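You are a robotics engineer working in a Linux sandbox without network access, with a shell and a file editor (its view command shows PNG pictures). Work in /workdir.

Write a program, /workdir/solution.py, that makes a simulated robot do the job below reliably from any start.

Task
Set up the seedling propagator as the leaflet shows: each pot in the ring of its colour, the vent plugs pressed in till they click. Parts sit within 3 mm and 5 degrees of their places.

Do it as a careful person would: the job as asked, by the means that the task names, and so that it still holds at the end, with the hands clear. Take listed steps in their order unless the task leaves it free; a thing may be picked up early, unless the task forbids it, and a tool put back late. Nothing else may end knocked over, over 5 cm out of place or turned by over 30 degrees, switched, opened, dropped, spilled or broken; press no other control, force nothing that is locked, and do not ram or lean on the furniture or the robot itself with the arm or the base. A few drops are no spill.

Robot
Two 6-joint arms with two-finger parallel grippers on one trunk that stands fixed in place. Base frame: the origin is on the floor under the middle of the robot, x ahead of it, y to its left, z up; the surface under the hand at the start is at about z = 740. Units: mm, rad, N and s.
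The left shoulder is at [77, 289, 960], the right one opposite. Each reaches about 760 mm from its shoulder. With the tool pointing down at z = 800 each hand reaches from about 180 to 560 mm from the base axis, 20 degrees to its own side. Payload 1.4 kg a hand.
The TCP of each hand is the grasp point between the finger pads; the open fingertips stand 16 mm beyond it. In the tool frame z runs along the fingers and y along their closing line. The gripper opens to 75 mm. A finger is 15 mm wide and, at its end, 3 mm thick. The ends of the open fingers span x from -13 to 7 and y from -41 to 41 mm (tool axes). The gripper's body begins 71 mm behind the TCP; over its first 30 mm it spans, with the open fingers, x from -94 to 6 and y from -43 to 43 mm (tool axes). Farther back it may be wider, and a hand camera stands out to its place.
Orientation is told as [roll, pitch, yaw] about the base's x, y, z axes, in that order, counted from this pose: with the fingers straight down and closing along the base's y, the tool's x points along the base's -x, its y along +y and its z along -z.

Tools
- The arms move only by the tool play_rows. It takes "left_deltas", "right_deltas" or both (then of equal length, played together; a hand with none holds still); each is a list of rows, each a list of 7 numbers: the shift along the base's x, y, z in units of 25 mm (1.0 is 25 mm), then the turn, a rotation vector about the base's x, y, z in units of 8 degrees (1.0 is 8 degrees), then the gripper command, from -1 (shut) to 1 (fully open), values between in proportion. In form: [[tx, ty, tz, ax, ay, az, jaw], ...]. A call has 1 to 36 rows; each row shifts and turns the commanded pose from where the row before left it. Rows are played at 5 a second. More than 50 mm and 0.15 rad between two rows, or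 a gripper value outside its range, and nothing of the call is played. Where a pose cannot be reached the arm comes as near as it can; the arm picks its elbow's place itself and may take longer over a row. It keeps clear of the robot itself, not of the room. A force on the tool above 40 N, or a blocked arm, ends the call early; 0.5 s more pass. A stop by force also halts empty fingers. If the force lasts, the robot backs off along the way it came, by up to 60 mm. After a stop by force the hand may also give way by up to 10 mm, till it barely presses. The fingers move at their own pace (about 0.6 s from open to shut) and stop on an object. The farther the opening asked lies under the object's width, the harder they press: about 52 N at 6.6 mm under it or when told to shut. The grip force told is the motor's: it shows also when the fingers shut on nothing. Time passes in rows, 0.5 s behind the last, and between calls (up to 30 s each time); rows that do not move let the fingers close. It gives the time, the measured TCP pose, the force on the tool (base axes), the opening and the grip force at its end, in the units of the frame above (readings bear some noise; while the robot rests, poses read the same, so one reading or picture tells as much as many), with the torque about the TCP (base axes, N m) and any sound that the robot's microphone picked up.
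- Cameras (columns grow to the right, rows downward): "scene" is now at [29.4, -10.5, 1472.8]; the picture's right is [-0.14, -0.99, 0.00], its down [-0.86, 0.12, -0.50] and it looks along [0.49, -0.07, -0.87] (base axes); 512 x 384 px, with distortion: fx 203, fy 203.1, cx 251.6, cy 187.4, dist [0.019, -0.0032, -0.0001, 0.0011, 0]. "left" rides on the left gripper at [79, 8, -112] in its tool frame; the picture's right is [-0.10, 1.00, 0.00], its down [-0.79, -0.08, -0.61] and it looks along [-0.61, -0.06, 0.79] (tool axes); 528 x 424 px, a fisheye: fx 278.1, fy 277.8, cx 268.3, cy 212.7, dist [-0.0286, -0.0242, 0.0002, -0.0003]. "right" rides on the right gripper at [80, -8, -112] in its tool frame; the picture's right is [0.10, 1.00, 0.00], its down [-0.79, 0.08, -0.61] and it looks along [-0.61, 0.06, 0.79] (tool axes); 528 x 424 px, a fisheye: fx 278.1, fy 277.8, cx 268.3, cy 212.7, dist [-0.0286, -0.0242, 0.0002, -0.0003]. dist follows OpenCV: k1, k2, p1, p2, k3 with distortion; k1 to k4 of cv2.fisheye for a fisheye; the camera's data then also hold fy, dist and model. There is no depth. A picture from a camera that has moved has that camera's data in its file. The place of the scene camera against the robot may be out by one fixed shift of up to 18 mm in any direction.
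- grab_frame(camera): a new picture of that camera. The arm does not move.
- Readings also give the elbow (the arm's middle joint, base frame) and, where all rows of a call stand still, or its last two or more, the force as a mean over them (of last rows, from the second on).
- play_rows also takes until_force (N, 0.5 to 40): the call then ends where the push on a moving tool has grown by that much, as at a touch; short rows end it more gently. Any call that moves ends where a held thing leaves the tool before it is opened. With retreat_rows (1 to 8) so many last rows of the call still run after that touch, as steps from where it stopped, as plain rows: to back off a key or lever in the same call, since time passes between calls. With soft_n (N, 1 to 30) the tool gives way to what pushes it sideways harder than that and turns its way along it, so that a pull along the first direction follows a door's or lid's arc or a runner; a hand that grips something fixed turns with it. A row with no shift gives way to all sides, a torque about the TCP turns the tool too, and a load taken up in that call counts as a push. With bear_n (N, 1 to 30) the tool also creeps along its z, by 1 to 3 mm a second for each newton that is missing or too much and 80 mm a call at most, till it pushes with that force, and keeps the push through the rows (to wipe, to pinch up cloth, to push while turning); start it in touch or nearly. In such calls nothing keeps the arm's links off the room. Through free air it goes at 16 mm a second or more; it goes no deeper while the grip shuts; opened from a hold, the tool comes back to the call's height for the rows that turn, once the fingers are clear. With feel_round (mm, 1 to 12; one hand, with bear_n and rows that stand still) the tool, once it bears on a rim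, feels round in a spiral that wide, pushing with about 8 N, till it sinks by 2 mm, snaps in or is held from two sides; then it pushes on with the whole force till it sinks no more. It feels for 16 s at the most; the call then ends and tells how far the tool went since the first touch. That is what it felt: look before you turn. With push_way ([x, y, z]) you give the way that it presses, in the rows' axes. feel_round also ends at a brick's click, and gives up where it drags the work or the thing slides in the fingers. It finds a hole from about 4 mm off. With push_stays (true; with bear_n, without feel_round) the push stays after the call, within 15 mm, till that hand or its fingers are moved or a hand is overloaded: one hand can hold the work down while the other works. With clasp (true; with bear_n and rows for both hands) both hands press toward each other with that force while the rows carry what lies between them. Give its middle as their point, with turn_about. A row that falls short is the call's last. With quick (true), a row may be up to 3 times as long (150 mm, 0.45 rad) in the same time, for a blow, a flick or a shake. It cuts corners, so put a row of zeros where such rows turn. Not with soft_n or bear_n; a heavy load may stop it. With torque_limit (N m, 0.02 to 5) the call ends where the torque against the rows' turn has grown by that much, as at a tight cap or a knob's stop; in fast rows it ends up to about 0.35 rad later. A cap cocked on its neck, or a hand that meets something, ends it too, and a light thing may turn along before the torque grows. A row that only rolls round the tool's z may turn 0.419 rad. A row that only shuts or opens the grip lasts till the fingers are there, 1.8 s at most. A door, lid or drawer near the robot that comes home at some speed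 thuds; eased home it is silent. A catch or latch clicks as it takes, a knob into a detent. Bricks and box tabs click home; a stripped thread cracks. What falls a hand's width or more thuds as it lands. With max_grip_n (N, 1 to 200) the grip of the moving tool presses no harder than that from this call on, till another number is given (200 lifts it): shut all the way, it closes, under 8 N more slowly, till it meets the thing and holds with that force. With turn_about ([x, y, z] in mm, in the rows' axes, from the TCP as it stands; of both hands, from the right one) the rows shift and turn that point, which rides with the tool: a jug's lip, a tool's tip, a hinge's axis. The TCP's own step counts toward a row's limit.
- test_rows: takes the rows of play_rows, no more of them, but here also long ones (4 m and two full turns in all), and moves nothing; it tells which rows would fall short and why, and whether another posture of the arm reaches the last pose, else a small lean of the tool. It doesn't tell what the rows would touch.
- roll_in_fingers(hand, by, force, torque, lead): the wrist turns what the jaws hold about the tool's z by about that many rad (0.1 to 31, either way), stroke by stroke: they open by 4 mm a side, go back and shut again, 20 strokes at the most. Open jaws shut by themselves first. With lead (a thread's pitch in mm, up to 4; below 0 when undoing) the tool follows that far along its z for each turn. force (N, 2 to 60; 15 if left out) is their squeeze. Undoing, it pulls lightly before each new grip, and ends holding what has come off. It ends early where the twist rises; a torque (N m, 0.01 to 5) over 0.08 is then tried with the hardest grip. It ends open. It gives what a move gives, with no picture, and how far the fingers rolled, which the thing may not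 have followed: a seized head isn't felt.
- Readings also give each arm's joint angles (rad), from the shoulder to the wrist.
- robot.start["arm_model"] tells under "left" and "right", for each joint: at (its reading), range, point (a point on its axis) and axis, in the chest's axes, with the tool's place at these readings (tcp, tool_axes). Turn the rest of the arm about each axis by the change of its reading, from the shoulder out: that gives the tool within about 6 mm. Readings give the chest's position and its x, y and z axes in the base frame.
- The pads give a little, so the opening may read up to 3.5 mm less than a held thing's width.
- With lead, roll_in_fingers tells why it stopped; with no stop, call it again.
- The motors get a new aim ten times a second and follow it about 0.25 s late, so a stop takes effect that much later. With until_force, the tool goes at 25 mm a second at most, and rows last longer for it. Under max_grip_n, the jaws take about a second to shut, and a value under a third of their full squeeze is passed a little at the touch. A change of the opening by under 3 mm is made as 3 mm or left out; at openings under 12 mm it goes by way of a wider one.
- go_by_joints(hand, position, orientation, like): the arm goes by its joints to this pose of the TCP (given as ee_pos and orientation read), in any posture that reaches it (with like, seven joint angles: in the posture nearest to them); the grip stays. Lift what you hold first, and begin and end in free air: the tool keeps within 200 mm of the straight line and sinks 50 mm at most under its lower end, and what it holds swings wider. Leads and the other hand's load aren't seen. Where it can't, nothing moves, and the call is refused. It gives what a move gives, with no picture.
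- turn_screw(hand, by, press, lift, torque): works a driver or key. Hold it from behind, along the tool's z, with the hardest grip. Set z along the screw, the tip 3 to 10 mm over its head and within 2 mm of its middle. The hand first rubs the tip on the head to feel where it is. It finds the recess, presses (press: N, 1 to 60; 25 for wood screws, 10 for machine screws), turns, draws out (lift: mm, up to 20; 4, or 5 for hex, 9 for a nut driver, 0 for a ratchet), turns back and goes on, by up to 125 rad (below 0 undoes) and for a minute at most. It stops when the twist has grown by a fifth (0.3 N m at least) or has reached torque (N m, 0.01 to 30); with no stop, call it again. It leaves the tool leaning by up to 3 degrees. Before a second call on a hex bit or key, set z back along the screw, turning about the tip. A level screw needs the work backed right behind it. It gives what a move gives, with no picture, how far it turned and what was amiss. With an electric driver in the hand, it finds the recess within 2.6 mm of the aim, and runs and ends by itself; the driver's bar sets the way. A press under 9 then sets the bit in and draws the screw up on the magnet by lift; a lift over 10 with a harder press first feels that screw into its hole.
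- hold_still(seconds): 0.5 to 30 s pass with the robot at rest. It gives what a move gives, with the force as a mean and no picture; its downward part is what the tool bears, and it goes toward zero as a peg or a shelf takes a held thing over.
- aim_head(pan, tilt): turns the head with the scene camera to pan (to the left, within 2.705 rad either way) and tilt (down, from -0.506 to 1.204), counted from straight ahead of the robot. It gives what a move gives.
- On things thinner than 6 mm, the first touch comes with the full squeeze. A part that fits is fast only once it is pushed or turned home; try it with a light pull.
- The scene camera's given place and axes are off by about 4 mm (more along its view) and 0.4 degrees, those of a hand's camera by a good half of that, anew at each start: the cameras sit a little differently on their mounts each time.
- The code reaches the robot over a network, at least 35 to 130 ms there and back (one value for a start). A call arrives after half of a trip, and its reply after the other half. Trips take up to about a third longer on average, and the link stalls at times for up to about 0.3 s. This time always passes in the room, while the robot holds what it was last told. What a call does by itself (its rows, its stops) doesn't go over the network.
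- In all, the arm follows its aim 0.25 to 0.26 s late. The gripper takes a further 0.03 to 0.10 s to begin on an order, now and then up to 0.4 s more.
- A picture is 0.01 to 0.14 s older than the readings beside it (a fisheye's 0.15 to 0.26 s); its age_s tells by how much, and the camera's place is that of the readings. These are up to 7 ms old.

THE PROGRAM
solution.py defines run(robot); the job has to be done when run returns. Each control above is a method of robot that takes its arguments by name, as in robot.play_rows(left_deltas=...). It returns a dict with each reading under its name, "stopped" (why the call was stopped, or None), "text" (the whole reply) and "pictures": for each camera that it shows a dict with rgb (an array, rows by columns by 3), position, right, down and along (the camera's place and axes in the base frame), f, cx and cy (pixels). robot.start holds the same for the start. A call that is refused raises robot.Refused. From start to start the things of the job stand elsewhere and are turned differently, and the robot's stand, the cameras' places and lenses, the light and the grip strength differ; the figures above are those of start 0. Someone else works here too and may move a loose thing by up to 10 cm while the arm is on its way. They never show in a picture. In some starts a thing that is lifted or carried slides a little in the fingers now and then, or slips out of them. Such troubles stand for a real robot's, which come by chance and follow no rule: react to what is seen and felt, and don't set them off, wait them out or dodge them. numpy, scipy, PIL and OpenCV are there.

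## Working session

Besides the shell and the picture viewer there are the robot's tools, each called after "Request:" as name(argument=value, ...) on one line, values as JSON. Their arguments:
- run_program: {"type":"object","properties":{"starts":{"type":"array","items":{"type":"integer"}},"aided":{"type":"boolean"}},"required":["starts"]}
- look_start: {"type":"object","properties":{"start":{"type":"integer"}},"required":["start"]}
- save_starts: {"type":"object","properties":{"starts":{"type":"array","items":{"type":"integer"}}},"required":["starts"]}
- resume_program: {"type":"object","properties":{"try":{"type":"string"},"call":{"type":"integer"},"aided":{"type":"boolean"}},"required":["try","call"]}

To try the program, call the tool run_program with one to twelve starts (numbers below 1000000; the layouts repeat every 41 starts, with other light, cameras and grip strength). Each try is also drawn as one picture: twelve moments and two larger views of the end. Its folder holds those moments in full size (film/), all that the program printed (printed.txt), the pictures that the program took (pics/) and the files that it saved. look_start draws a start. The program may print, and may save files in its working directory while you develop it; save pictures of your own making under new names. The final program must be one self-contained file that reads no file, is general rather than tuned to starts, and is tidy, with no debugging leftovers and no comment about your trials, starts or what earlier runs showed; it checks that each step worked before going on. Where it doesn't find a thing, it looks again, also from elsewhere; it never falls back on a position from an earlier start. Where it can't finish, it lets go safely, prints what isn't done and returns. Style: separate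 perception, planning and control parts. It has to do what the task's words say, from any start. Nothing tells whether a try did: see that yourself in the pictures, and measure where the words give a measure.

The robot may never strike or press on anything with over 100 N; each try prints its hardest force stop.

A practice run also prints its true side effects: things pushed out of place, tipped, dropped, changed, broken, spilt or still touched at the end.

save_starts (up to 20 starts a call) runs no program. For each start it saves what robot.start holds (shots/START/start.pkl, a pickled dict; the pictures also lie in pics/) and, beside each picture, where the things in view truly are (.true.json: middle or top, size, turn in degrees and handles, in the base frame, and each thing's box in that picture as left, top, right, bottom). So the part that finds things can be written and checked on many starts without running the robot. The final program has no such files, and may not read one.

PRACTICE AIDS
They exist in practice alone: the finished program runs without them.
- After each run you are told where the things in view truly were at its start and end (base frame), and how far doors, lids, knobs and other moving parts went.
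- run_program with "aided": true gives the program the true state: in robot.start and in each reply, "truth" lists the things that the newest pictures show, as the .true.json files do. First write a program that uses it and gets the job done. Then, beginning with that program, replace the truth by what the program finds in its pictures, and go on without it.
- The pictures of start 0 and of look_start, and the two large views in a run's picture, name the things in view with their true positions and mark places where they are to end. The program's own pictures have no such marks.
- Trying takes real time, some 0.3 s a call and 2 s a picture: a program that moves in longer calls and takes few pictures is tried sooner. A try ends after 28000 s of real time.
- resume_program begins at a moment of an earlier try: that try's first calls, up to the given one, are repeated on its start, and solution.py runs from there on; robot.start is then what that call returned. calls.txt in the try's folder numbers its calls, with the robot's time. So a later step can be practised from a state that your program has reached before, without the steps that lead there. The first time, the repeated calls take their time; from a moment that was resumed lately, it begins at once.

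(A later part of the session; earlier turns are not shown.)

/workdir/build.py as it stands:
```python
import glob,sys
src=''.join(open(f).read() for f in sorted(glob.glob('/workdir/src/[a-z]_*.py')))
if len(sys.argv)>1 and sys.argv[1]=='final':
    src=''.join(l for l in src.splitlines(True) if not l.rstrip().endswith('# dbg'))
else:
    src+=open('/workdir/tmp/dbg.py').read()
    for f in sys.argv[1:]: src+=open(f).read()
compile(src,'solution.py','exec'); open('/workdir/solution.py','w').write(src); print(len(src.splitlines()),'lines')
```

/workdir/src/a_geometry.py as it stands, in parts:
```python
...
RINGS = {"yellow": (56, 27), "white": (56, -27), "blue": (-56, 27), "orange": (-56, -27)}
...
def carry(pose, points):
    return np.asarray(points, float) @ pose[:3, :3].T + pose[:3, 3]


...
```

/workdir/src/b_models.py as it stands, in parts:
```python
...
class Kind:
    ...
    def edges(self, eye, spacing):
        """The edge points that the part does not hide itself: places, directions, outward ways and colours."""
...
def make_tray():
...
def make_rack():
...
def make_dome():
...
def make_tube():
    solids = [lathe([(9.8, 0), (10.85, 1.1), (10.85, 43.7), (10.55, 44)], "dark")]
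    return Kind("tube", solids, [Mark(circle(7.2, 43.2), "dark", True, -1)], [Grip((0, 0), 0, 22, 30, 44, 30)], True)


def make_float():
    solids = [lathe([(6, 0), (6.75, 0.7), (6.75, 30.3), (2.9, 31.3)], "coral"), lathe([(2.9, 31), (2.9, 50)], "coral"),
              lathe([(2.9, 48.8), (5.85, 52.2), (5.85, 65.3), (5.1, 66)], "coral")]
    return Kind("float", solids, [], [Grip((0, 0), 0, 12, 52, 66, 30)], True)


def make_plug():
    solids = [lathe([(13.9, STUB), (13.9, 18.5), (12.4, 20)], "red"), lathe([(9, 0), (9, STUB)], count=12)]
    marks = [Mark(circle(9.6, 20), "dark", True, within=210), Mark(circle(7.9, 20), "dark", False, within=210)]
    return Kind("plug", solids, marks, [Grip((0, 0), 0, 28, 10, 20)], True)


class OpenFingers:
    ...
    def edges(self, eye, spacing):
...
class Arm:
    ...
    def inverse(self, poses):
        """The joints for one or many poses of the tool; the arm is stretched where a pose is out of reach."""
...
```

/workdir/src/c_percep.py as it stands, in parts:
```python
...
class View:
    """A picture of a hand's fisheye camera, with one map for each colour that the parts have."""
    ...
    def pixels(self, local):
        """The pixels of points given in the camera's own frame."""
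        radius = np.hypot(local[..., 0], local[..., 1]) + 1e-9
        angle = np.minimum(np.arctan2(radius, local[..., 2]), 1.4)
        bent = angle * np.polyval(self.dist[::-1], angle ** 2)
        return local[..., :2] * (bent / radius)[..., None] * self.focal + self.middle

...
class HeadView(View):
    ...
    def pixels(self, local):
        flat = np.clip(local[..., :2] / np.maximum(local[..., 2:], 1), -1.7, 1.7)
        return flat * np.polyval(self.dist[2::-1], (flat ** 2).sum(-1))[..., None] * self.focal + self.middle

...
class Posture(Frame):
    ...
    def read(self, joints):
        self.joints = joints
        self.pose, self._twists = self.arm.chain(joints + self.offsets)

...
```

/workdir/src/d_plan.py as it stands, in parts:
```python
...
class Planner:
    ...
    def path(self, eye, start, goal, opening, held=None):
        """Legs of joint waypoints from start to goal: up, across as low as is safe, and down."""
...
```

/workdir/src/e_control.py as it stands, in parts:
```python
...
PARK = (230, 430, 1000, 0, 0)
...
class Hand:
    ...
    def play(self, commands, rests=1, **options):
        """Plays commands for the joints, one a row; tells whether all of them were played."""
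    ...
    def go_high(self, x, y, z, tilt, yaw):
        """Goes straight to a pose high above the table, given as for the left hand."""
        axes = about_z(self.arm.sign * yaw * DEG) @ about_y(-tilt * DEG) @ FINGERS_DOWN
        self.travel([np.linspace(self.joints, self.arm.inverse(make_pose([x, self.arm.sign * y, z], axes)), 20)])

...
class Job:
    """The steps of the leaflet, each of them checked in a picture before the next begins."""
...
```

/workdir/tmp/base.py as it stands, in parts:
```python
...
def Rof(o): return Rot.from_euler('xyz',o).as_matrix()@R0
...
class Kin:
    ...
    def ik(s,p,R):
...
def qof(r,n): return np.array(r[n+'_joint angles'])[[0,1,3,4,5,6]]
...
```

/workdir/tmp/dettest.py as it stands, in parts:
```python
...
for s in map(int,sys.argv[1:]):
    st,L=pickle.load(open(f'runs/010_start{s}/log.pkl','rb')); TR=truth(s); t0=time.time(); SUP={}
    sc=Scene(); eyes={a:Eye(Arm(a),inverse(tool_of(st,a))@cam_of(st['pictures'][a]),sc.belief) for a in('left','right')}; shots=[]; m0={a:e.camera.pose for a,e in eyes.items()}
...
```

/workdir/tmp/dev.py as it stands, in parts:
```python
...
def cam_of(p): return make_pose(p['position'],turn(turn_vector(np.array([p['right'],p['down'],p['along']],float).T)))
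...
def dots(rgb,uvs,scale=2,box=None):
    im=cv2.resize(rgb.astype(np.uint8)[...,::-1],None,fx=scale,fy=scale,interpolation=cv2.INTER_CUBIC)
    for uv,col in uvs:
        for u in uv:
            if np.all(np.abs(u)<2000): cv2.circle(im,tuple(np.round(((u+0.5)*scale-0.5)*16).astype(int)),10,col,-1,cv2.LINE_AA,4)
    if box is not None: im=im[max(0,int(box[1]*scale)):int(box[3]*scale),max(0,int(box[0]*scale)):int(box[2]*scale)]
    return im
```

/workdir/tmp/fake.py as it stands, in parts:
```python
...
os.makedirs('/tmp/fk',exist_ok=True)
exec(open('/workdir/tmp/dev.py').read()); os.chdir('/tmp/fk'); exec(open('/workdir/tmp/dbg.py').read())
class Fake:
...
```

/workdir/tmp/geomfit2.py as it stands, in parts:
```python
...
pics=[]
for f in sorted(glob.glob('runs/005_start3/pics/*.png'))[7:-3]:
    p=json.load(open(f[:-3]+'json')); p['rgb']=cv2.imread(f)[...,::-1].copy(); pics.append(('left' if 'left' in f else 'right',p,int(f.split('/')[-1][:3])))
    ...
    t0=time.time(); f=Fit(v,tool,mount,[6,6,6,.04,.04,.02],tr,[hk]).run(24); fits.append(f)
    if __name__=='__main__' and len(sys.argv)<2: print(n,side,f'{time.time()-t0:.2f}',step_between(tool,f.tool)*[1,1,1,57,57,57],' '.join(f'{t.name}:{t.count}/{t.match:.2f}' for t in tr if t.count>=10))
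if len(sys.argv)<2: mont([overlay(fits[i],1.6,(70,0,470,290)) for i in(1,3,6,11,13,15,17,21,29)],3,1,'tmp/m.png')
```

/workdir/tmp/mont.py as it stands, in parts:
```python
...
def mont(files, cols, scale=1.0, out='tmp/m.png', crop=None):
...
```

View /workdir/runs/012_start24/film.png

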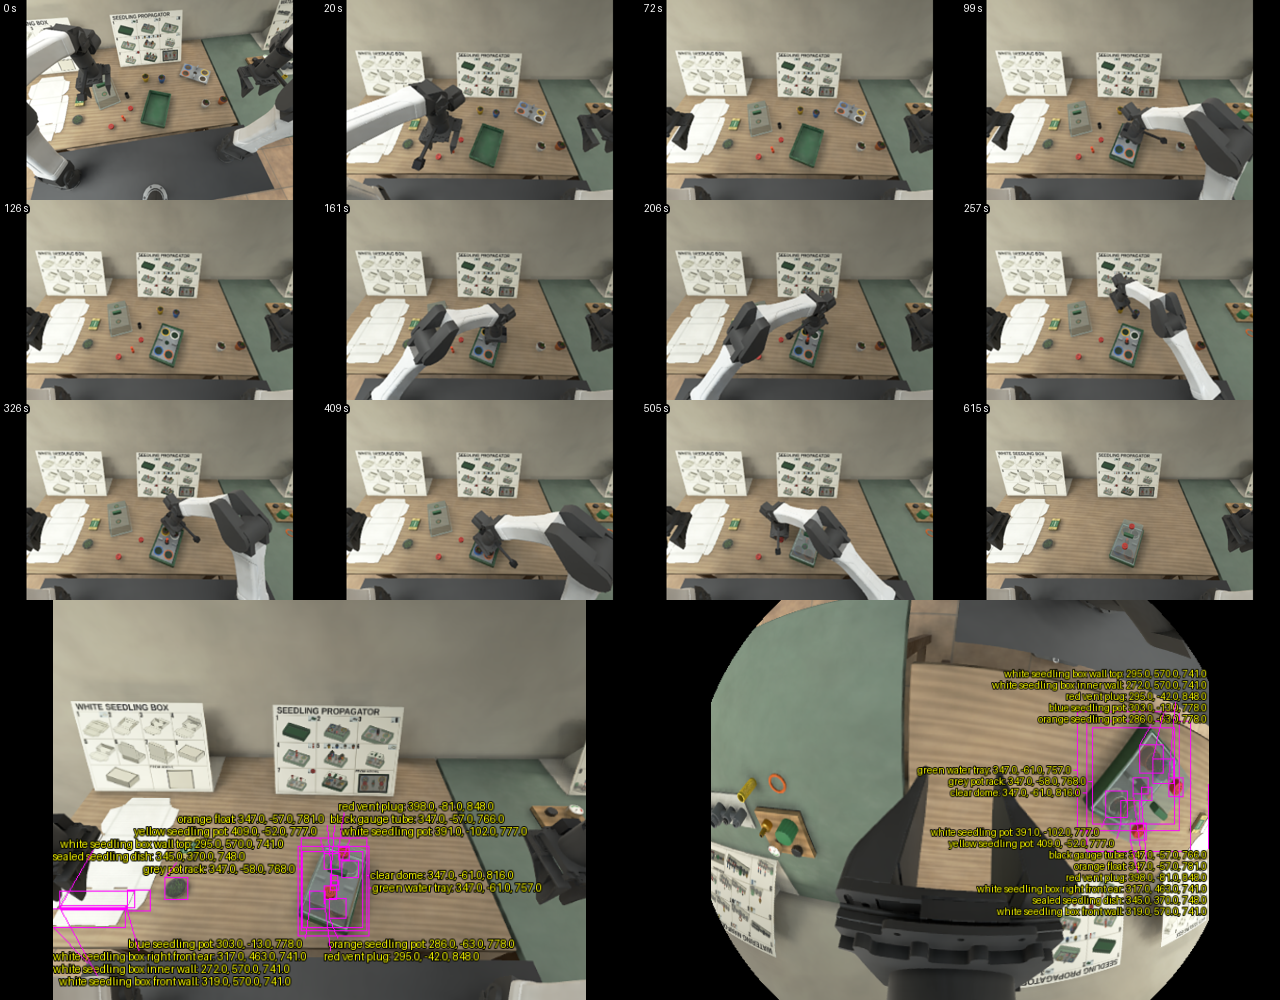

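```bash
cd /workdir; export OMP_NUM_THREADS=1 OPENBLAS_NUM_THREADS=1; cat > tmp/show.py <<'E'
# usage: show.py rundir scale cols n[:name[:half]] ...   overlays of fitted models on the n-th shot (name prefixed by ! = no dots)
exec(open('/workdir/tmp/dev.py').read())
KINDS={k.name:k for k in [make_tray(),make_rack(),make_dome(),*map(make_pot,RINGS),make_float(),make_plug(),make_tube()]}
def load(d):
    L=pickle.load(open(d+'/log.pkl','rb')); files=[f for f in sorted(glob.glob(d+'/pics/*.png'),key=lambda f:int(os.path.basename(f).split('_')[0])) if 'scene' not in f and not os.path.basename(f).startswith('000')]
    S={e[2]:dict(side=e[1],joints=e[3],opening=e[4],pic=e[5],truth=e[6],t=e[7]) for e in L if e[0]=='shot'}
    for n,f in zip(sorted(S),files): S[n]['file']=f
    for e in L:
        if e[0]=='fit': S[e[2]].update(cam=e[3],tool=e[4],things=e[5])
    return S
def view_of(s):
    p=dict(s['pic']); p['rgb']=cv2.imread(s['file'])[...,::-1]; return View(p,s.get('cam',cam_of(p)))
if __name__=='__main__':
    d=sys.argv[1]; S=load(d if '/' in d else 'runs/'+d); sc=float(sys.argv[2]); ims=[]
    for a in sys.argv[4:]:
        a=a.split(':'); s=S[int(a[0])]; v=view_of(s); uv=[]; box=None; plain=len(a)>1 and a[1].startswith('!')
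        for name,T,c,m,f,_ in s.get('things',[]):
            P=KINDS[name].edges(carry(inverse(T),s['cam'][:3,3]),0.02)[0]; px=v.pixels(carry(inverse(s['cam'])@T,P))
            if c and not plain: uv.append((px,(0,0,255) if m>0.42 else (255,0,255)))
            if len(a)>1 and name.startswith(a[1].strip('!')) and c:
                ctr=v.pixels(carry(inverse(s['cam'])@T,KINDS[name].hull.centre)); h=float(a[2]) if len(a)>2 else 150
                if box is None or c>cbest: box=(ctr[0]-h,ctr[1]-h*0.8,ctr[0]+h,ctr[1]+h*0.8); cbest=c
        k=sc*150/(float(a[2]) if len(a)>2 else 150) if box else sc
        im=dots(v.rgb,uv,k,box); cv2.putText(im,a[0],(4,16),0,0.55,(0,255,255),2); ims.append(im)
    mont(ims,int(sys.argv[3]))
E
python tmp/show.py 012_start24 2.0 3 22:!rack:170 28:!rack:170 99:!dome:170 103:!dome:170 105:!dome:170 111:!dome:170
```

```text
(no output)
```

View /workdir/tmp/m.png

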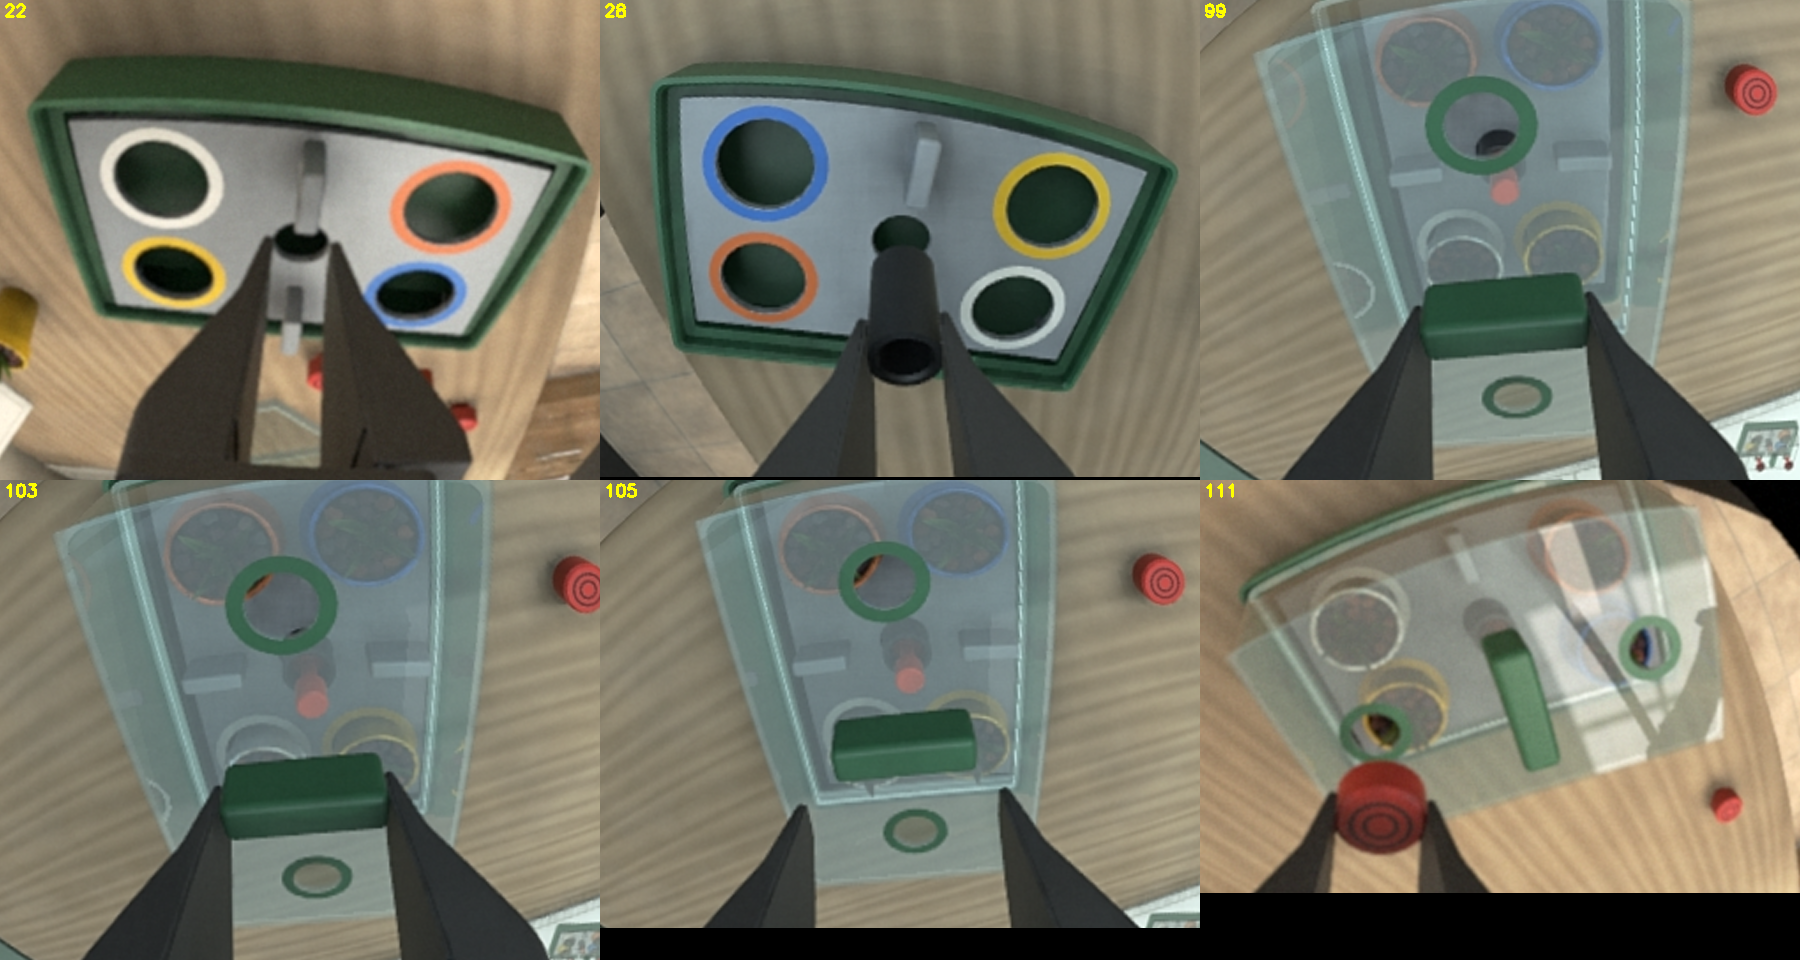

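```bash
cd /workdir; export OMP_NUM_THREADS=1; cut -c1-150 runs/012_start11/dbg.txt | sed 's/  */ /g' | awk '/MOVE/{n++} n==3' | tail -24; cat > tmp/t.py <<'E'
import pickle,numpy as np,sys
np.set_printoptions(precision=1,suppress=True,linewidth=200)
L=[e for e in pickle.load(open('runs/012_start24/log.pkl','rb')) if e[0]=='play' and e[1]=='left' and len(e[2])]
f=lambda v:' '.join(f'{x*1000:6.1f}' for x in v)
for a,b in zip(L,L[1:]):
    if 186<b[7]<212 or 520<b[7]<0: print(f'{b[7]:.0f}',len(b[2]),'| dq',f(b[3]-a[3]),'| lag',f(b[2][-1]-b[3]))
L=[e for e in pickle.load(open('runs/012_start24/log.pkl','rb')) if e[0]=='play' and e[1]=='right' and len(e[2])]
print()
for a,b in zip(L,L[1:]):
    if 520<b[7]<544: print(f'{b[7]:.0f}',len(b[2]),'| dq',f(b[3]-a[3]),'| lag',f(b[2][-1]-b[3]))
E
python tmp/t.py
```

```text
 202.0 #39 m4 float 48/0.99 e[-0. 1.9 0.1]t1.0/1 tube 0/0.00 e[ 0.7 1.1 18.9]t1.7/0 BAD dome:0.04
 203.9 #40 m1 float 49/1.00 e[-0.2 1.7 -0.5]t1.0/1 tube 0/0.00 e[ 1.1 0.8 18.9]t1.7/0 BAD dome:0.04
 207.9 #41 m1 float 49/0.90 e[0.3 1.3 0.6]t2.3/2 tube 33/0.32 e[ 0. 0.4 18.9]t1.7/0
 212.2 #42 m2 float 49/0.87 e[ 0.6 1.5 -0.1]t2.0/2 tube 23/0.41 e[-0.1 0.3 18.9]t1.7/0
 220.4 #43 m5 float 49/0.88 e[-0.1 1.4 0.3]t1.7/2 tube 22/0.48 e[ 0.1 0.1 18.7]t1.5/0
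 220.4 align [ 0.8 0.5 -1.1][-0.1 0.2 0. ]
 222.1 #44 m1 float 49/0.88 e[0.1 1.3 0.8]t1.7/2 tube 22/0.40 e[ 0.2 0.1 18.7]t1.5/0
 222.1 align [ 0.7 0.6 -0.6][-0. 0.2 0. ]
 226.0 #45 m3 float 49/0.88 e[0.2 1.6 0.8]t1.4/2 tube 21/0.46 e[ 0.2 0.1 18.7]t1.6/0
 226.0 align [-0.3 0.4 -0.5][0.3 0.1 0. ]
 227.7 entered [-1.2 2.8 -0. ][0.4 0.3 0. ] [-0.2 -0.6 0.1]
 228.8 #46 m2 float 38/0.88 e[-0.4 1.5 1.3]t1.8/2 tube 23/0.45 e[ 0.3 -0. 18.6]t1.5/0
 228.8 deeper [-1.9 1.6 5.3][0.6 0.7 0. ] [0.3 0. 0.6]
 230.7 down [ -2.7 3. -32.5][0.7 0.6 0. ] [-1. -1.1 1.3]
 232.1 down [ -2.9 3.8 -26.4][0.7 0.4 0. ] [-0.8 0.9 1.7]
 233.4 down [ -3.4 5.2 -25.8][0.9 0.7 0. ] [ 0.4 -1.7 6.2]
 234.8 down [ -4.5 4.5 -25.6][1. 0.9 0. ] [-0.6 -0.6 6.1]
 236.2 down [ -3.3 6.4 -26. ][1.3 0.8 0. ] [ 0.7 -0.5 5.7]
 238.0 down [ -5.2 5.3 -26.1][1.2 1.1 0. ] [ 0. -0.7 4.9]
 239.5 down [ -3.3 6.9 -25.8][1.3 1. 0. ] [0.2 1.3 5. ]
 241.4 down [ -5.1 5.4 -26. ][1.2 1.1 0. ] [-0.3 -1.3 6.9]
 241.4 #47 m8 float 32/0.98 e[0.3 0.7 0.9]t2.2/2 tube 27/0.45 e[ 0.9 0. 18.5]t1.4/5
 244.8 #48 m2 float 40/0.30 e[ 31.2 -26.5 35.9]t2.2/113 tube 25/0.35 e[ 1.9 -2.1 18.5]t1.5/0
 244.8 released [ -5.3 4.9 -26.5][1.4 1.3 0. ]
189 14 | dq  267.4  525.6 -1027.2  507.0  -12.5  -98.5 | lag    5.3   23.9  -25.9   15.0   -5.4   -6.0
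191 3 | dq   -4.3   32.2   23.0  -44.1   -3.9   -1.3 | lag    3.0   19.3   -5.5   -0.8   -6.0   -6.2
192 2 | dq    3.7   10.1  -32.2   22.1   -3.6    7.5 | lag    3.8    9.1   -6.2    4.3   -3.0    8.4
193 2 | dq   -1.0   -3.3    3.5   -0.2    6.0   -5.0 | lag    1.4  -22.8   12.3  -13.5    6.6   -4.0
195 2 | dq   -3.2   -1.9   31.7  -32.7   -4.7   -3.2 | lag    1.7  -20.9   10.3  -14.0    0.5   -4.3
196 2 | dq    1.7   -2.4    3.8   -5.6    5.2   -3.2 | lag   -0.0  -18.5   11.1  -13.6    5.8   -1.7
198 2 | dq   -1.2   -0.4    2.8   -6.2   -4.4   -1.1 | lag    1.4  -18.1   13.2  -10.8    2.1   -2.3
199 2 | dq    1.3   -0.1    2.4   17.6    2.9    1.2 | lag    0.1  -18.0   13.3   -9.4    5.5   -4.1
200 2 | dq   -1.0   -1.0    1.0  -11.0   -0.9   -2.9 | lag    0.9  -17.0   13.1  -15.8    2.0   -2.3
202 2 | dq   -1.1    5.4   -4.7   -3.7   -1.1   -0.1 | lag   -0.6   23.8  -19.1    3.1    0.1   -4.8
204 2 | dq   -0.5   11.3   -9.0    2.6    1.3    0.4 | lag   -2.7   19.1  -19.5    9.1   -4.6   -7.2
205 2 | dq   -3.7   10.4  -27.0   21.9   -8.2   -7.6 | lag   -1.0    8.7   -1.2   -1.0   -0.3   -0.8
206 2 | dq    3.5  -11.6   23.1  -16.7    4.2    7.4 | lag    2.1  -22.3   12.2  -10.1    3.9    3.2
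207 2 | dq   -3.1   -0.8   -9.0    9.9   -2.6   -3.1 | lag   -0.5  -21.5    1.2   -2.8    0.7   -1.1
208 2 | dq    0.9   -1.6    6.5   -6.9    0.1    0.9 | lag    2.5  -19.9   13.1   -8.7    5.7    4.2
210 2 | dq    0.9   -0.3   23.7  -19.4    0.9   -1.1 | lag    2.7  -19.6   14.2  -13.9    5.6    6.3
211 2 | dq    0.6    4.5   15.7  -15.1   -0.7    0.6 | lag    2.0   25.0    0.2   -6.1    6.3    5.7

521 24 | dq -298.6 -490.7  411.7   21.1 -157.3 -979.1 | lag   -2.5    8.4    6.2   -2.3   -3.7   -6.6
523 3 | dq   -5.3   23.1   32.5  -52.0    4.8   -2.3 | lag    1.1    1.9   20.4  -13.6    9.5   -7.4
525 3 | dq    3.2   -0.4   45.8  -50.7    5.0    2.2 | lag    2.5    6.2    6.8   -3.2    7.4    6.2
526 2 | dq   -0.6    0.7   -1.1    3.6   -1.9   -0.7 | lag    0.2    5.5   -8.5    4.0   -2.8   -7.1
527 2 | dq   -0.3   -1.4    1.7   -2.4   -0.8   -3.2 | lag    0.5    6.9  -15.2    7.1   -2.0   -3.9
528 2 | dq    0.4    1.9  -10.6    4.9    8.8    0.4 | lag    0.1    4.9   -8.8    2.7   -0.6   -4.3
530 2 | dq    0.4    0.3    3.2   -3.0   -4.5    2.4 | lag   -0.4    4.7    7.3   -2.2   -6.4    5.1
531 2 | dq    0.3    6.6  -12.0    9.0   -6.5    1.3 | lag    4.9   -1.9    1.2   -3.2   -2.2    7.1
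533 2 | dq    2.6   -4.7    3.4   -1.9    2.9    0.7 | lag    3.9  -28.6   14.8   -7.2    1.6    7.7
534 2 | dq   -2.6  -14.7   18.7   -9.1   -0.1   -3.4 | lag    2.4  -13.9   -0.6    0.7    1.8   -4.1
535 2 | dq    1.1    5.5   -2.4    0.1   -1.1    3.0 | lag    5.1   12.8   -9.5    2.2    2.9    6.7
536 2 | dq    0.7    6.5   -2.8    1.3    0.3   -0.3 | lag    5.2   12.2  -13.6    4.2    2.9    7.9
538 2 | dq    0.9    4.6   -5.9   -1.7    0.2    1.9 | lag    5.8    7.6  -12.3    6.6    2.7    7.4
539 2 | dq    0.8   -0.1   -3.6    3.7    0.2    0.8 | lag    5.6    7.6  -15.8   12.5    2.5    7.4
540 2 | dq   -0.0   -0.0   -1.6    2.7    0.1   -0.0 | lag    5.6    7.7  -16.9   14.9    2.5    7.5
542 2 | dq    0.4    3.6    6.5  -16.0   -0.4    0.5 | lag    5.2    4.1   18.6  -11.9   -3.5    7.0
543 2 | dq   -0.8    2.8   23.2  -25.1    0.1    0.1 | lag    2.4   10.3    6.7   -3.6   -3.6    6.9
```

```bash
cd /workdir; cat > tmp/exp1.py <<'E'

def run(robot):
    job = Job(robot); out = {}
    for hand in job.hands: hand.go_high(*PARK)
    for hand, pose in zip(job.hands, [(400, 50, 850, 12, -20), (500, 150, 850, 28, -10)]):
        hand.go_high(*pose[:2], 900, *pose[3:]); hand.go_high(*pose)
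        base = hand.joints.copy(); hand.play([base]); q0 = hand.joints.copy()
        for j in (3, 4, 1, 2, 0):
            rec = []; c = 0.0
            top = {3: 24, 4: 16, 1: 40, 2: 30, 0: 14}[j]; st = top / 10
            seq = [(st, 1)] * 12 + [(-st, 1)] * 24 + [(top * 1.8, 5)] + [(3, 1), (3, 3), (6, 1), (6, 3), (12, 1), (12, 4), (2, 1), (2, 1)]
            for d, n in seq:
                hand.play([base + np.eye(6)[j] * (c + d * k / n) / 1000 for k in range(1, n + 1)], rests=1); c += d
                rec.append((c, (hand.joints - q0) * 1000))
            out[hand.side, j] = rec
            hand.play([base + np.eye(6)[j] * c * k / 4000 for k in (3, 2, 1, 0)]); hand.play([base + (base - hand.joints)]); base = hand.joints.copy(); hand.play([base]); q0 = hand.joints.copy()
        hand.go_high(*pose[:2], 950, *pose[3:]); hand.go_high(*PARK)
    pickle.dump(out, open('exp.pkl', 'wb'))
E
python build.py tmp/exp1.py
```

```text
1541 lines
```

Request:
run_program(starts=[24], aided=true)

```text
start 24: the program ran to its end; ended at 551 s after 492 calls; force stops 0; side effects: none; picture: runs/013_start24/film.png
truly, at the start (base frame, mm): green water tray middle [346.0, -62.0, 757.0], turned 159.0 degrees; grey pot rack middle [555.0, -346.0, 762.0], turned -122.0 degrees; clear dome middle [497.0, 226.0, 790.0], turned -163.0 degrees; orange seedling pot middle [334.0, -440.0, 774.0], turned -66.0 degrees; white seedling pot middle [329.0, -337.0, 773.0], turned -73.0 degrees; blue seedling pot middle [535.0, -123.0, 774.0], turned 53.0 degrees; yellow seedling pot middle [558.0, -23.0, 773.0], turned 80.0 degrees; black gauge tube middle [450.0, 98.0, 762.0], turned 25.0 degrees; orange float middle [306.0, 120.0, 773.0], turned 105.0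 degrees; red vent plug middle [278.0, 190.0, 750.0], turned -66.0 degrees; red vent plug middle [368.0, 83.0, 750.0], turned 43.0 degrees; sealed seedling dish middle [345.0, 370.0, 748.0], turned 90.0 degrees; moss brick middle [465.0, 370.0, 748.0], turned -2.0 degrees; white seedling box right front ear middle [317.0, 463.0, 741.0], turned to -0.0 degrees (shut 90.0, open 0.0); white seedling box right side middle [406.0, 463.0, 741.0], turned to 0.0 degrees (shut 90.0, open 0.0); white seedling box right back ear middle [493.0, 463.0, 741.0], turned to 0.0 degrees (shut 90.0, open 0.0)
truly, at the end (base frame, mm): green water tray middle [346.0, -62.0, 757.0], turned 159.0 degrees; grey pot rack middle [555.0, -346.0, 762.0], turned -122.0 degrees; clear dome middle [497.0, 226.0, 790.0], turned -163.0 degrees; orange seedling pot middle [334.0, -440.0, 774.0], turned -66.0 degrees; white seedling pot middle [329.0, -337.0, 773.0], turned -73.0 degrees; blue seedling pot middle [535.0, -123.0, 774.0], turned 53.0 degrees; yellow seedling pot middle [558.0, -23.0, 773.0], turned 80.0 degrees; black gauge tube middle [450.0, 98.0, 762.0], turned 25.0 degrees; orange float middle [306.0, 120.0, 773.0], turned 105.0 degrees; red vent plug middle [278.0, 190.0, 750.0], turned -66.0 degrees; red vent plug middle [368.0, 83.0, 750.0], turned 43.0 degrees; white seedling box right front ear middle [317.0, 463.0, 741.0], turned to -0.0 degrees (shut 90.0, open 0.0); sealed seedling dish middle [345.0, 370.0, 748.0], turned 90.0 degrees; white seedling box inner wall middle [272.0, 570.0, 741.0], turned to 0.0 degrees (shut 90.0, open 0.0); white seedling box wall top middle [295.0, 570.0, 741.0], turned to -0.0 degrees (shut 90.0, open 0.0); white seedling box front wall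 middle [319.0, 570.0, 741.0], turned to -0.0 degrees (shut 90.0, open 0.0)
truly, parts that move: white seedling box right front ear turns from 90 (shut) to 0 (open) degrees: -0 at the start, -0 to -0 on the way, -0 at the end; white seedling box right side turns from 90 (shut) to 0 (open) degrees: 0 at the start, 0 to 0 on the way, 0 at the end; white seedling box right back ear turns from 90 (shut) to 0 (open) degrees: 0 at the start, 0 to 0 on the way, 0 at the end; white seedling box inner wall turns from 90 (shut) to 0 (open) degrees: 0 at the start, 0 to 0 on the way, 0 at the end; white seedling box wall top turns from 90 (shut) to 0 (open) degrees: -0 at the start, -0 to -0 on the way, -0 at the end; white seedling box front wall turns from 90 (shut) to 0 (open) degrees: -0 at the start, -0 to -0 on the way, -0 at the end
```

```bash
cd /workdir; python - <<'E'
import pickle,numpy as np
o=pickle.load(open('runs/013_start24/exp.pkl','rb'))
for (side,j),rec in o.items():
    c=np.array([r[0] for r in rec]); q=np.array([r[1] for r in rec]); oth=np.delete(q,j,1)
    print(side,'j',j+1,'step',round(c[0],1),'others max',np.abs(oth).max(0).round(1))
    print('  q  ',' '.join(f'{v:.1f}' for v in q[:36,j]))
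    print('  lag',' '.join(f'{v:.1f}' for v in (c-q[:,j])[[11,35]]),'| dyn lag',' '.join(f'{v:.1f}' for v in (c-q[:,j])[36:]))
E
```

```text
left j 4 step 2.4 others max [2.6 2.6 6.8 1.7 1.5]
  q   -0.5 -2.6 3.5 3.5 3.5 15.6 15.6 15.3 20.7 21.1 21.0 28.3 29.1 27.9 30.2 24.6 25.2 25.4 19.3 19.3 19.3 16.2 18.2 12.2 12.5 7.2 1.0 0.7 1.0 -6.1 -5.9 -4.5 -12.0 -12.0 -12.2 -16.4
  lag 0.5 -12.4 | dyn lag -0.1 3.7 6.0 9.7 1.0 0.7 6.3 8.6 5.0
left j 5 step 1.6 others max [3.1 2.1 7.1 5.3 2.3]
  q   0.7 0.6 0.4 0.4 2.9 2.9 2.9 3.2 3.0 3.0 3.3 13.9 13.8 13.8 14.0 14.1 14.0 12.6 10.5 12.5 12.7 12.6 6.5 6.5 5.3 5.3 5.3 5.5 2.0 2.2 -1.8 -1.8 -1.7 -4.9 -4.9 -9.6
  lag 5.3 -9.6 | dyn lag 9.1 12.1 3.5 9.6 12.5 8.2 9.8 11.6 13.6
left j 2 step 4.0 others max [2.3 6.  9.  3.5 2.4]
  q   -0.2 -0.1 -0.0 0.3 7.5 7.7 16.2 20.7 19.3 29.9 30.0 41.9 42.7 42.6 41.0 39.7 39.5 39.7 36.7 37.4 29.8 29.4 23.9 21.0 18.3 10.6 11.9 0.2 0.0 -3.0 -5.1 -7.9 -15.9 -18.0 -17.9 -26.9
  lag 6.1 -21.1 | dyn lag 9.5 12.6 5.2 12.0 10.9 18.8 12.9 11.9 13.4
left j 3 step 3.0 others max [1.7 2.6 4.5 1.6 1.4]
  q   4.9 7.0 6.7 10.5 15.8 18.8 24.1 25.7 28.1 32.0 32.0 35.0 35.0 35.6 35.0 27.4 25.9 25.4 22.7 18.5 17.3 8.8 9.9 7.7 4.8 -4.8 -9.2 -8.5 -14.7 -15.1 -22.4 -22.8 -27.3 -26.8 -34.6 -35.9
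  lag 1.0 -0.1 | dyn lag 3.5 0.1 2.8 8.7 8.2 14.3 10.4 8.7 7.9
left j 1 step 1.4 others max [1.5 2.9 1.6 0.8 3.6]
  q   0.0 1.2 2.2 3.2 3.4 3.6 5.3 5.8 6.6 7.5 11.7 13.0 13.4 12.7 11.7 11.7 11.2 9.3 9.3 8.2 7.8 7.2 5.9 3.7 1.0 -0.2 -0.6 -3.7 -4.9 -5.8 -6.0 -7.6 -9.5 -10.3 -11.0 -11.4
  lag 3.8 -5.4 | dyn lag 6.5 4.1 5.9 3.1 4.6 5.1 5.3 6.5 4.5
right j 4 step 2.4 others max [3.5 2.  5.8 2.8 2. ]
  q   -0.0 -0.4 -0.5 -1.0 -0.6 6.8 5.7 5.9 8.9 16.5 16.8 16.3 16.3 15.9 16.0 16.5 16.5 16.7 11.8 12.6 12.6 1.1 1.1 1.1 0.5 0.0 0.0 -7.6 -7.4 -7.6 -11.9 -16.2 -16.4 -20.8 -20.8 -21.1
  lag 12.5 -7.7 | dyn lag 16.9 4.4 7.5 10.7 8.7 1.4 9.9 12.0 7.6
right j 5 step 1.6 others max [3.1 1.3 2.3 3.2 2.9]
  q   0.0 0.7 0.7 0.7 0.7 4.1 3.8 9.0 8.6 9.0 8.7 8.7 8.7 8.6 10.9 11.2 8.4 8.4 8.8 8.8 8.6 8.7 4.7 4.7 4.4 4.5 -2.6 -2.6 -2.6 -2.6 -1.7 -7.4 -7.4 -7.3 -9.7 -9.7
  lag 10.5 -9.5 | dyn lag 4.9 7.7 10.5 7.1 6.7 10.9 7.6 8.8 10.8
right j 2 step 4.0 others max [3.3 8.6 6.6 2.6 2.8]
  q   -1.0 0.3 0.5 3.0 4.8 9.7 11.9 21.5 25.1 24.8 29.8 36.8 37.3 37.1 36.0 35.8 35.6 35.8 35.1 33.5 31.4 31.4 21.9 21.0 13.4 13.4 10.6 3.0 -0.3 -7.3 -9.4 -12.9 -16.4 -20.2 -24.2 -27.6
  lag 11.2 -20.4 | dyn lag 14.7 10.8 12.0 9.6 10.6 14.5 12.9 14.9 16.5
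right j 3 step 3.0 others max [4.  2.4 6.1 3.7 3.4]
  q   -0.3 6.5 7.3 7.8 8.4 19.6 24.2 24.2 29.5 29.6 32.7 39.9 37.9 39.1 37.0 37.3 32.7 28.0 27.6 24.1 17.2 16.7 11.2 10.6 3.5 2.4 3.5 -3.6 -7.7 -10.0 -7.9 -9.7 -12.7 -13.7 -19.2 -20.1
  lag -3.9 -15.9 | dyn lag -0.4 -3.8 -3.3 -1.0 -4.0 2.3 -0.7 0.4 1.2
right j 1 step 1.4 others max [1.2 1.7 2.2 2.1 3.9]
  q   1.4 3.2 3.4 3.4 5.4 5.7 6.0 8.7 9.1 9.1 11.7 12.7 12.8 12.6 12.4 11.1 10.4 8.3 7.3 7.4 7.3 5.4 4.2 2.3 2.2 0.5 -0.6 -1.3 -1.4 -4.4 -4.4 -7.3 -10.8 -11.0 -11.6 -11.9
  lag 4.1 -4.9 | dyn lag 2.2 2.6 4.9 3.2 4.0 3.5 2.0 1.0 2.6
```

```bash
cd /workdir; export OMP_NUM_THREADS=1; cat > tmp/t.py <<'E'
exec(open('/workdir/tmp/dev.py').read())
o=pickle.load(open('runs/013_start24/exp.pkl','rb'))
for side,j in (('left',4),('right',3)):
    for c,q in o[side,j][:16]: print(f'{c:5.1f}',q.round(1))
E
python tmp/t.py; python - <<'E'
import pickle,numpy as np,sys
sys.path.insert(0,'/workdir/tmp')
from base import *
st,L=pickle.load(open('/workdir/runs/010_start0/log.pkl','rb'))
for e in L:
    r=e['r']; a=e['arm']; k=Kin(a); print(a,((k.ik(np.array(r[a+'_ee_pos']),Rof(r[a+'_orientation']))-qof(r,a))*1000).round(1))
print(L[-1]['r']['text'])
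E
```

```text
  1.6 [ 0.1 -0.9  1.5 -1.5  0.7  2. ]
  3.2 [-0.6 -0.7  1.2 -1.4  0.6  1.3]
  4.8 [-1.5 -0.5  0.8 -1.3  0.4  0.4]
  6.4 [-1.5 -0.5  0.8 -1.3  0.4  0.4]
  8.0 [ 0.1  0.3 -6.2  4.7  2.9  2. ]
  9.6 [-0.1  0.6 -6.8  4.9  2.9  1.8]
 11.2 [ 0.1  0.8 -7.1  5.1  2.9  2. ]
 12.8 [-1.  -1.2 -3.8  1.7  3.2  0.8]
 14.4 [-2.1 -1.2 -3.8  1.7  3.  -0.3]
 16.0 [-2.1 -1.2 -3.8  1.7  3.  -0.3]
 17.6 [-2.5 -1.1 -4.   1.8  3.3  1.3]
 19.2 [-3.1 -2.1 -3.6  1.3 13.9  0.6]
 17.6 [-1.6 -1.8 -2.8  0.2 13.8  0.1]
 16.0 [-1.5 -2.1 -2.3 -0.  13.8  0.2]
 14.4 [-0.8 -1.6 -2.7 -0.1 14.   0.9]
 12.8 [-0.3 -1.4 -2.7 -0.3 14.1  1.4]
  2.4 [-0.4 -0.7  0.7 -0.  -0.2 -0.3]
  4.8 [-0.4 -0.6  0.9 -0.4 -0.2 -0.3]
  7.2 [-3.5 -1.7  2.8 -0.5 -2.4 -0.4]
  9.6 [-2.4 -1.6  3.2 -1.  -2.8 -1.2]
 12.0 [-2.2 -1.7  2.8 -0.6 -2.7 -1. ]
 14.4 [ 0.1 -1.3  2.7  6.8  0.4 -0.1]
 16.8 [ 0.4 -1.1  3.5  5.7  0.5  0.1]
 19.2 [-0.5 -1.4  3.6  5.9  0.1 -0.7]
 21.6 [-2.1 -0.7  2.   8.9 -0.  -0.1]
 24.0 [-0.9 -0.3  1.  16.5 -0.9 -1.3]
 26.4 [-0.9 -0.5  0.8 16.8 -0.9 -1.3]
 28.8 [-0.8 -0.6  1.5 16.3 -0.9 -1.2]
 26.4 [-0.8 -0.6  1.5 16.3 -0.9 -1.2]
 24.0 [-0.3 -0.6  1.8 15.9 -0.6 -0.7]
 21.6 [-0.6 -0.4  1.5 16.  -0.8 -1. ]
 19.2 [-1.  -0.4  1.1 16.5 -0.5 -0.5]
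left [ 0.6 -1.7  2.  -0.6  0.8 -1.5]
right [ 1.8  0.7  0.3 -1.2  0.4 -0.2]
left [-0.2  0.2 -0.8 -0.1  0.5  0.5]
left [-1.  -0.7  0.4  0.6 -0.9 -0.6]
left [ 0.5 -0.6 -0.8 -0.2 -0.3 -0.5]
left [-0.3  1.1 -1.2  0.1 -0.6 -1.3]
right [ 0.4 -0.7 -0.3 -0.1 -0.   0.1]
right [0.8 0.  1.2 0.5 0.4 1.3]
right [-0.1  0.1  0.8 -0.7 -2.1 -0.1]
right [ 0.4 -0.4 -1.  -0.4 -0.2 -0.6]
time: 26.0
left_ee_pos: [233.4, 433.6, 999.2]
left_orientation: [0.007, 0.005, 0.005]
left_contact_force: [0.2, -0.2, 0.9]
left_wrist_torque: [0.06, -0.02, 0.02]
left_opening: 74.9
left_gripper_force: 0.1
left_joint angles: [-0.546, -0.061, 0.0, 1.81, 1.395, 1.581, -0.541]
left_elbow: [63.0, 302.0, 1224.0]
right_ee_pos: [233.2, -431.3, 1000.4]
right_orientation: [-0.007, -0.002, -0.001]
right_contact_force: [0.6, 0.3, -0.3]
right_wrist_torque: [0.0, -0.02, -0.02]
right_opening: 74.9
right_gripper_force: 0.0
right_joint angles: [-0.541, -0.072, 0.0, 1.815, 1.395, 1.576, -0.539]
right_elbow: [60.9, -301.0, 1222.8]
right joints allow a turn about the tool's z of: [2.793, -1.571]
chest position: [-0.1, 0.1, 960.2]
chest axes: [[1.0, 0.0, 0.0], [0.0, 1.0, 0.0], [0.0, 0.0, 1.0]]
head pan, tilt: [-0.138, 1.049]
```

```bash
cd /workdir; export OMP_NUM_THREADS=1; cut -c1-150 runs/012_start11/dbg.txt | sed 's/  */ /g' | awk '/MOVE/{n++} n==2 || n==1' | grep -v "tray 0/" | cut -c1-130; python tmp/show.py 012_start11 2.0 4 32:tube:70 33:tube:70 36:tube:70 37:tube:70 45:float:70 46:float:70 47:float:70 48:tube:70
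```

```text
 41.5 MOVE rack right w 7 tilt 15 cost 0.12 to [358. -49. 743.] cpu 45
 88.3 grasp miss [-0. 0.7 1.9][0.1 0. 0.1]
 89.5 closed 7.4 7
 97.5 #16 m1 rack 616/0.99 e[0.6 0.3 0.8]y0.3t0.4/0 tray 16/0.82 e[1.5 1.6 0.3]y0.0t0.0/0
 99.3 #17 m1 rack 616/1.00 e[1.2 0.6 0.3]y0.3t0.5/0 tray 13/0.87 e[1.7 1.6 0.3]y0.1t0.0/0
 105.5 #18 m5 rack 616/1.00 e[0.4 0.3 0.7]y0.1t0.6/0 tray 11/1.00 e[2. 1.7 0.3]y0.2t0.0/0
 105.5 align [2.8 1.5 1.4][ 0.4 -0.3 0.1]
 108.3 #19 m2 rack 615/0.98 e[0.8 0.2 1. ]y0.5t0.3/0 tray 9/0.80 e[2. 1.7 0.3]y0.2t0.0/0
 108.3 align [ 0.2 -0.4 -0.9][ 0.2 -0. -0.2]
 109.9 entered [-1.5 -1.5 0.2][-0.4 0.6 0.1] [ 0.1 -0.5 0.3]
 111.0 #20 m2 rack 615/1.00 e[ 1.7 1. -2. ]y0.1t0.5/0 tray 55/0.58 e[1.9 0.9 0.3]y-0.2t0.1/0
 111.0 deeper [-0.9 -3.2 8.7][-0.3 0.4 -0.4] [-0.4 -0.1 0. ]
 112.8 down [-0.3 -2.4 -4.6][-0.3 0.2 -0.2] [ 0.1 0.4 -0.7]
 113.9 down [-0.5 -2.1 -2.8][-0.2 0.1 -0.2] [0.4 0.5 0.5]
 115.1 down [-0.5 -2.4 -2.5][-0.3 0. -0.2] [-0.7 -0.4 0.2]
 116.2 down [-0.5 -2.6 -2.2][-0.5 0.1 -0.2] [ 0.7 -0.2 2.1]
 117.4 down [-0.5 -3. -1.9][-0.6 0.1 -0.2] [0.2 0.6 2.1]
 118.6 down [-0.7 -2.9 -1.7][-0.7 0.1 -0.2] [0. 0. 2.1]
 119.8 down [-0.6 -3.1 -1.7][-0.7 0.1 -0.2] [ 0. -0.1 1.8]
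 120.9 down [-0.6 -3.2 -1.5][-0.7 0.1 -0.2] [-0.3 0.5 1.1]
 120.9 #21 m8 rack 615/1.00 e[ 1.8 1.8 -2.3]y-0.1t0.8/1 tray 242/0.70 e[2.1 1. 0.4]y-0.1t0.0/0
 124.2 #22 m2 rack 526/1.00 e[ 1. 1.7 -1.8]y-0.0t1.4/1 tray 299/0.67 e[2.1 1. 0.4]y-0.1t0.0/0
 124.2 released [-1. -3.3 -0.8][-1.5 0.2 -0.1]
 124.2 MOVE tube left w 22 tilt 10 cost 0.22 to [359. -46. 744.] cpu 48
 137.3 #23 m4 tube 60/1.00 e[-1.6 2.7 -0. ]t0.0/0 rack 180/0.70 e[ 1.2 1.1 -1.8]y0.1t1.3/1
 141.6 #24 m3 tube 69/0.70 e[-1.7 2.9 -0. ]t0.0/0 rack 172/0.66 e[ 1.3 1. -1.7]y0.1t1.2/1 BAD plug:0.21
 143.6 #25 m1 tube 76/0.06 e[-1.7 2.9 -0. ]t0.0/0 rack 142/0.61 e[ 1.4 1. -1.6]y0.1t1.2/1 BAD plug:0.00 plug:0.03
 143.6 grasp miss [-0.1 0.6 -0.4][-0.1 -0.2 -0. ]
 145.5 closed 21.1 22
 145.5 #26 m1 tube 55/0.06 e[-1.5 2.7 -0. ]t0.1/0 rack 139/0.60 e[ 1.4 0.9 -1.6]y0.1t1.2/1 BAD plug:0.00 plug:0.05
 147.5 #27 m1 tube 52/0.75 e[-1.6 3.2 0.4]t0.8/0 rack 172/0.66 e[ 1.5 0.9 -1.6]y0.1t1.2/1 BAD plug:0.18
 153.6 #28 m1 tube 53/0.98 e[ 0.8 0.9 -0.5]t0.9/2 rack 484/1.00 e[ 0.4 0.7 -1.6]y0.1t1.2/1
 155.6 #29 m1 tube 53/0.70 e[ 0.9 0. -0.4]t1.2/2 rack 502/0.99 e[ 0.3 0.8 -1.6]y0.1t1.2/1
 162.0 #30 m5 tube 54/0.60 e[ 1.1 0.6 -0.2]t1.3/2 rack 509/0.99 e[ 0.2 0.9 -1.7]y0.1t1.2/1
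 162.0 align [1.2 0.2 0. ][-0.2 -0.3 -0. ]
 163.5 #31 m1 tube 54/0.54 e[ 1.3 0.5 -0.3]t1.3/2 rack 508/0.98 e[ 0.2 0.9 -1.7]y0.1t1.2/1
 163.5 align [1. 0.4 0.1][-0.2 -0.3 -0. ]
 168.7 #32 m4 tube 54/0.61 e[ 0.6 1. -0.2]t1.4/2 rack 509/0.99 e[ 0.2 1. -1.7]y0.1t1.2/1
 168.7 align [ 0.8 -0.2 0.9][-0.3 -0.5 -0. ]
 170.2 entered [-0.2 1.3 1.6][ 0.1 -0.1 -0. ] [ 1. -1.7 -0.6]
 171.4 #33 m2 tube 36/0.86 e[ 1.2 0.5 -0.4]t1.0/1 rack 516/0.98 e[ 0.4 0.9 -1.8]y0.1t1.2/1
 171.4 deeper [-1.1 1.6 4.7][0.5 0.5 0. ] [ 0.6 -1.9 1.7]
 173.2 down [ -1. 1.2 -18. ][0.5 0.4 0. ] [-1.7 1. 5. ]
 174.6 down [ -1.2 1.2 -17.8][0.5 0.4 0. ] [0.5 1.1 7.1]
 175.9 down [ -0.2 2.1 -18.2][0.5 0.4 0. ] [-0.8 0.5 5. ]
 177.3 down [ -1. 1.5 -18.2][0.5 0.4 0. ] [-0.1 1. 5.1]
 178.7 down [ -1.2 1.3 -18.2][0.5 0.4 0. ] [ 0. -1. 5.7]
 180.1 down [ -1.2 1.4 -18.2][0.5 0.4 0. ] [-1. -0.9 5.4]
 181.4 down [ -1.2 1.5 -18.2][0.5 0.4 0. ] [0.7 0.2 5.1]
 182.8 down [ -1.2 1.5 -18.2][0.5 0.4 0. ] [-0.6 0.6 5.7]
 182.8 #34 m8 tube 36/0.89 e[ 1.1 0.4 -0.3]t1.1/1 rack 517/0.98 e[ 0.4 0.7 -1.8]y0.1t1.2/1
 186.6 #35 m2 tube 50/0.47 e[-0. 0.5 18.9]t1.7/0 rack 489/0.99 e[ 0.6 0.5 -1.8]y0.1t1.2/1
 186.6 released [ -0.8 1.1 -18.7][0.1 1.1 0. ]
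```

View /workdir/tmp/m.png

```text
read_image /workdir/tmp/m.png failed: ret.returncode=1, ret.stderr=b'convert: the picture is 4224x1696 pixels; each side may be at most 4096\n'
```

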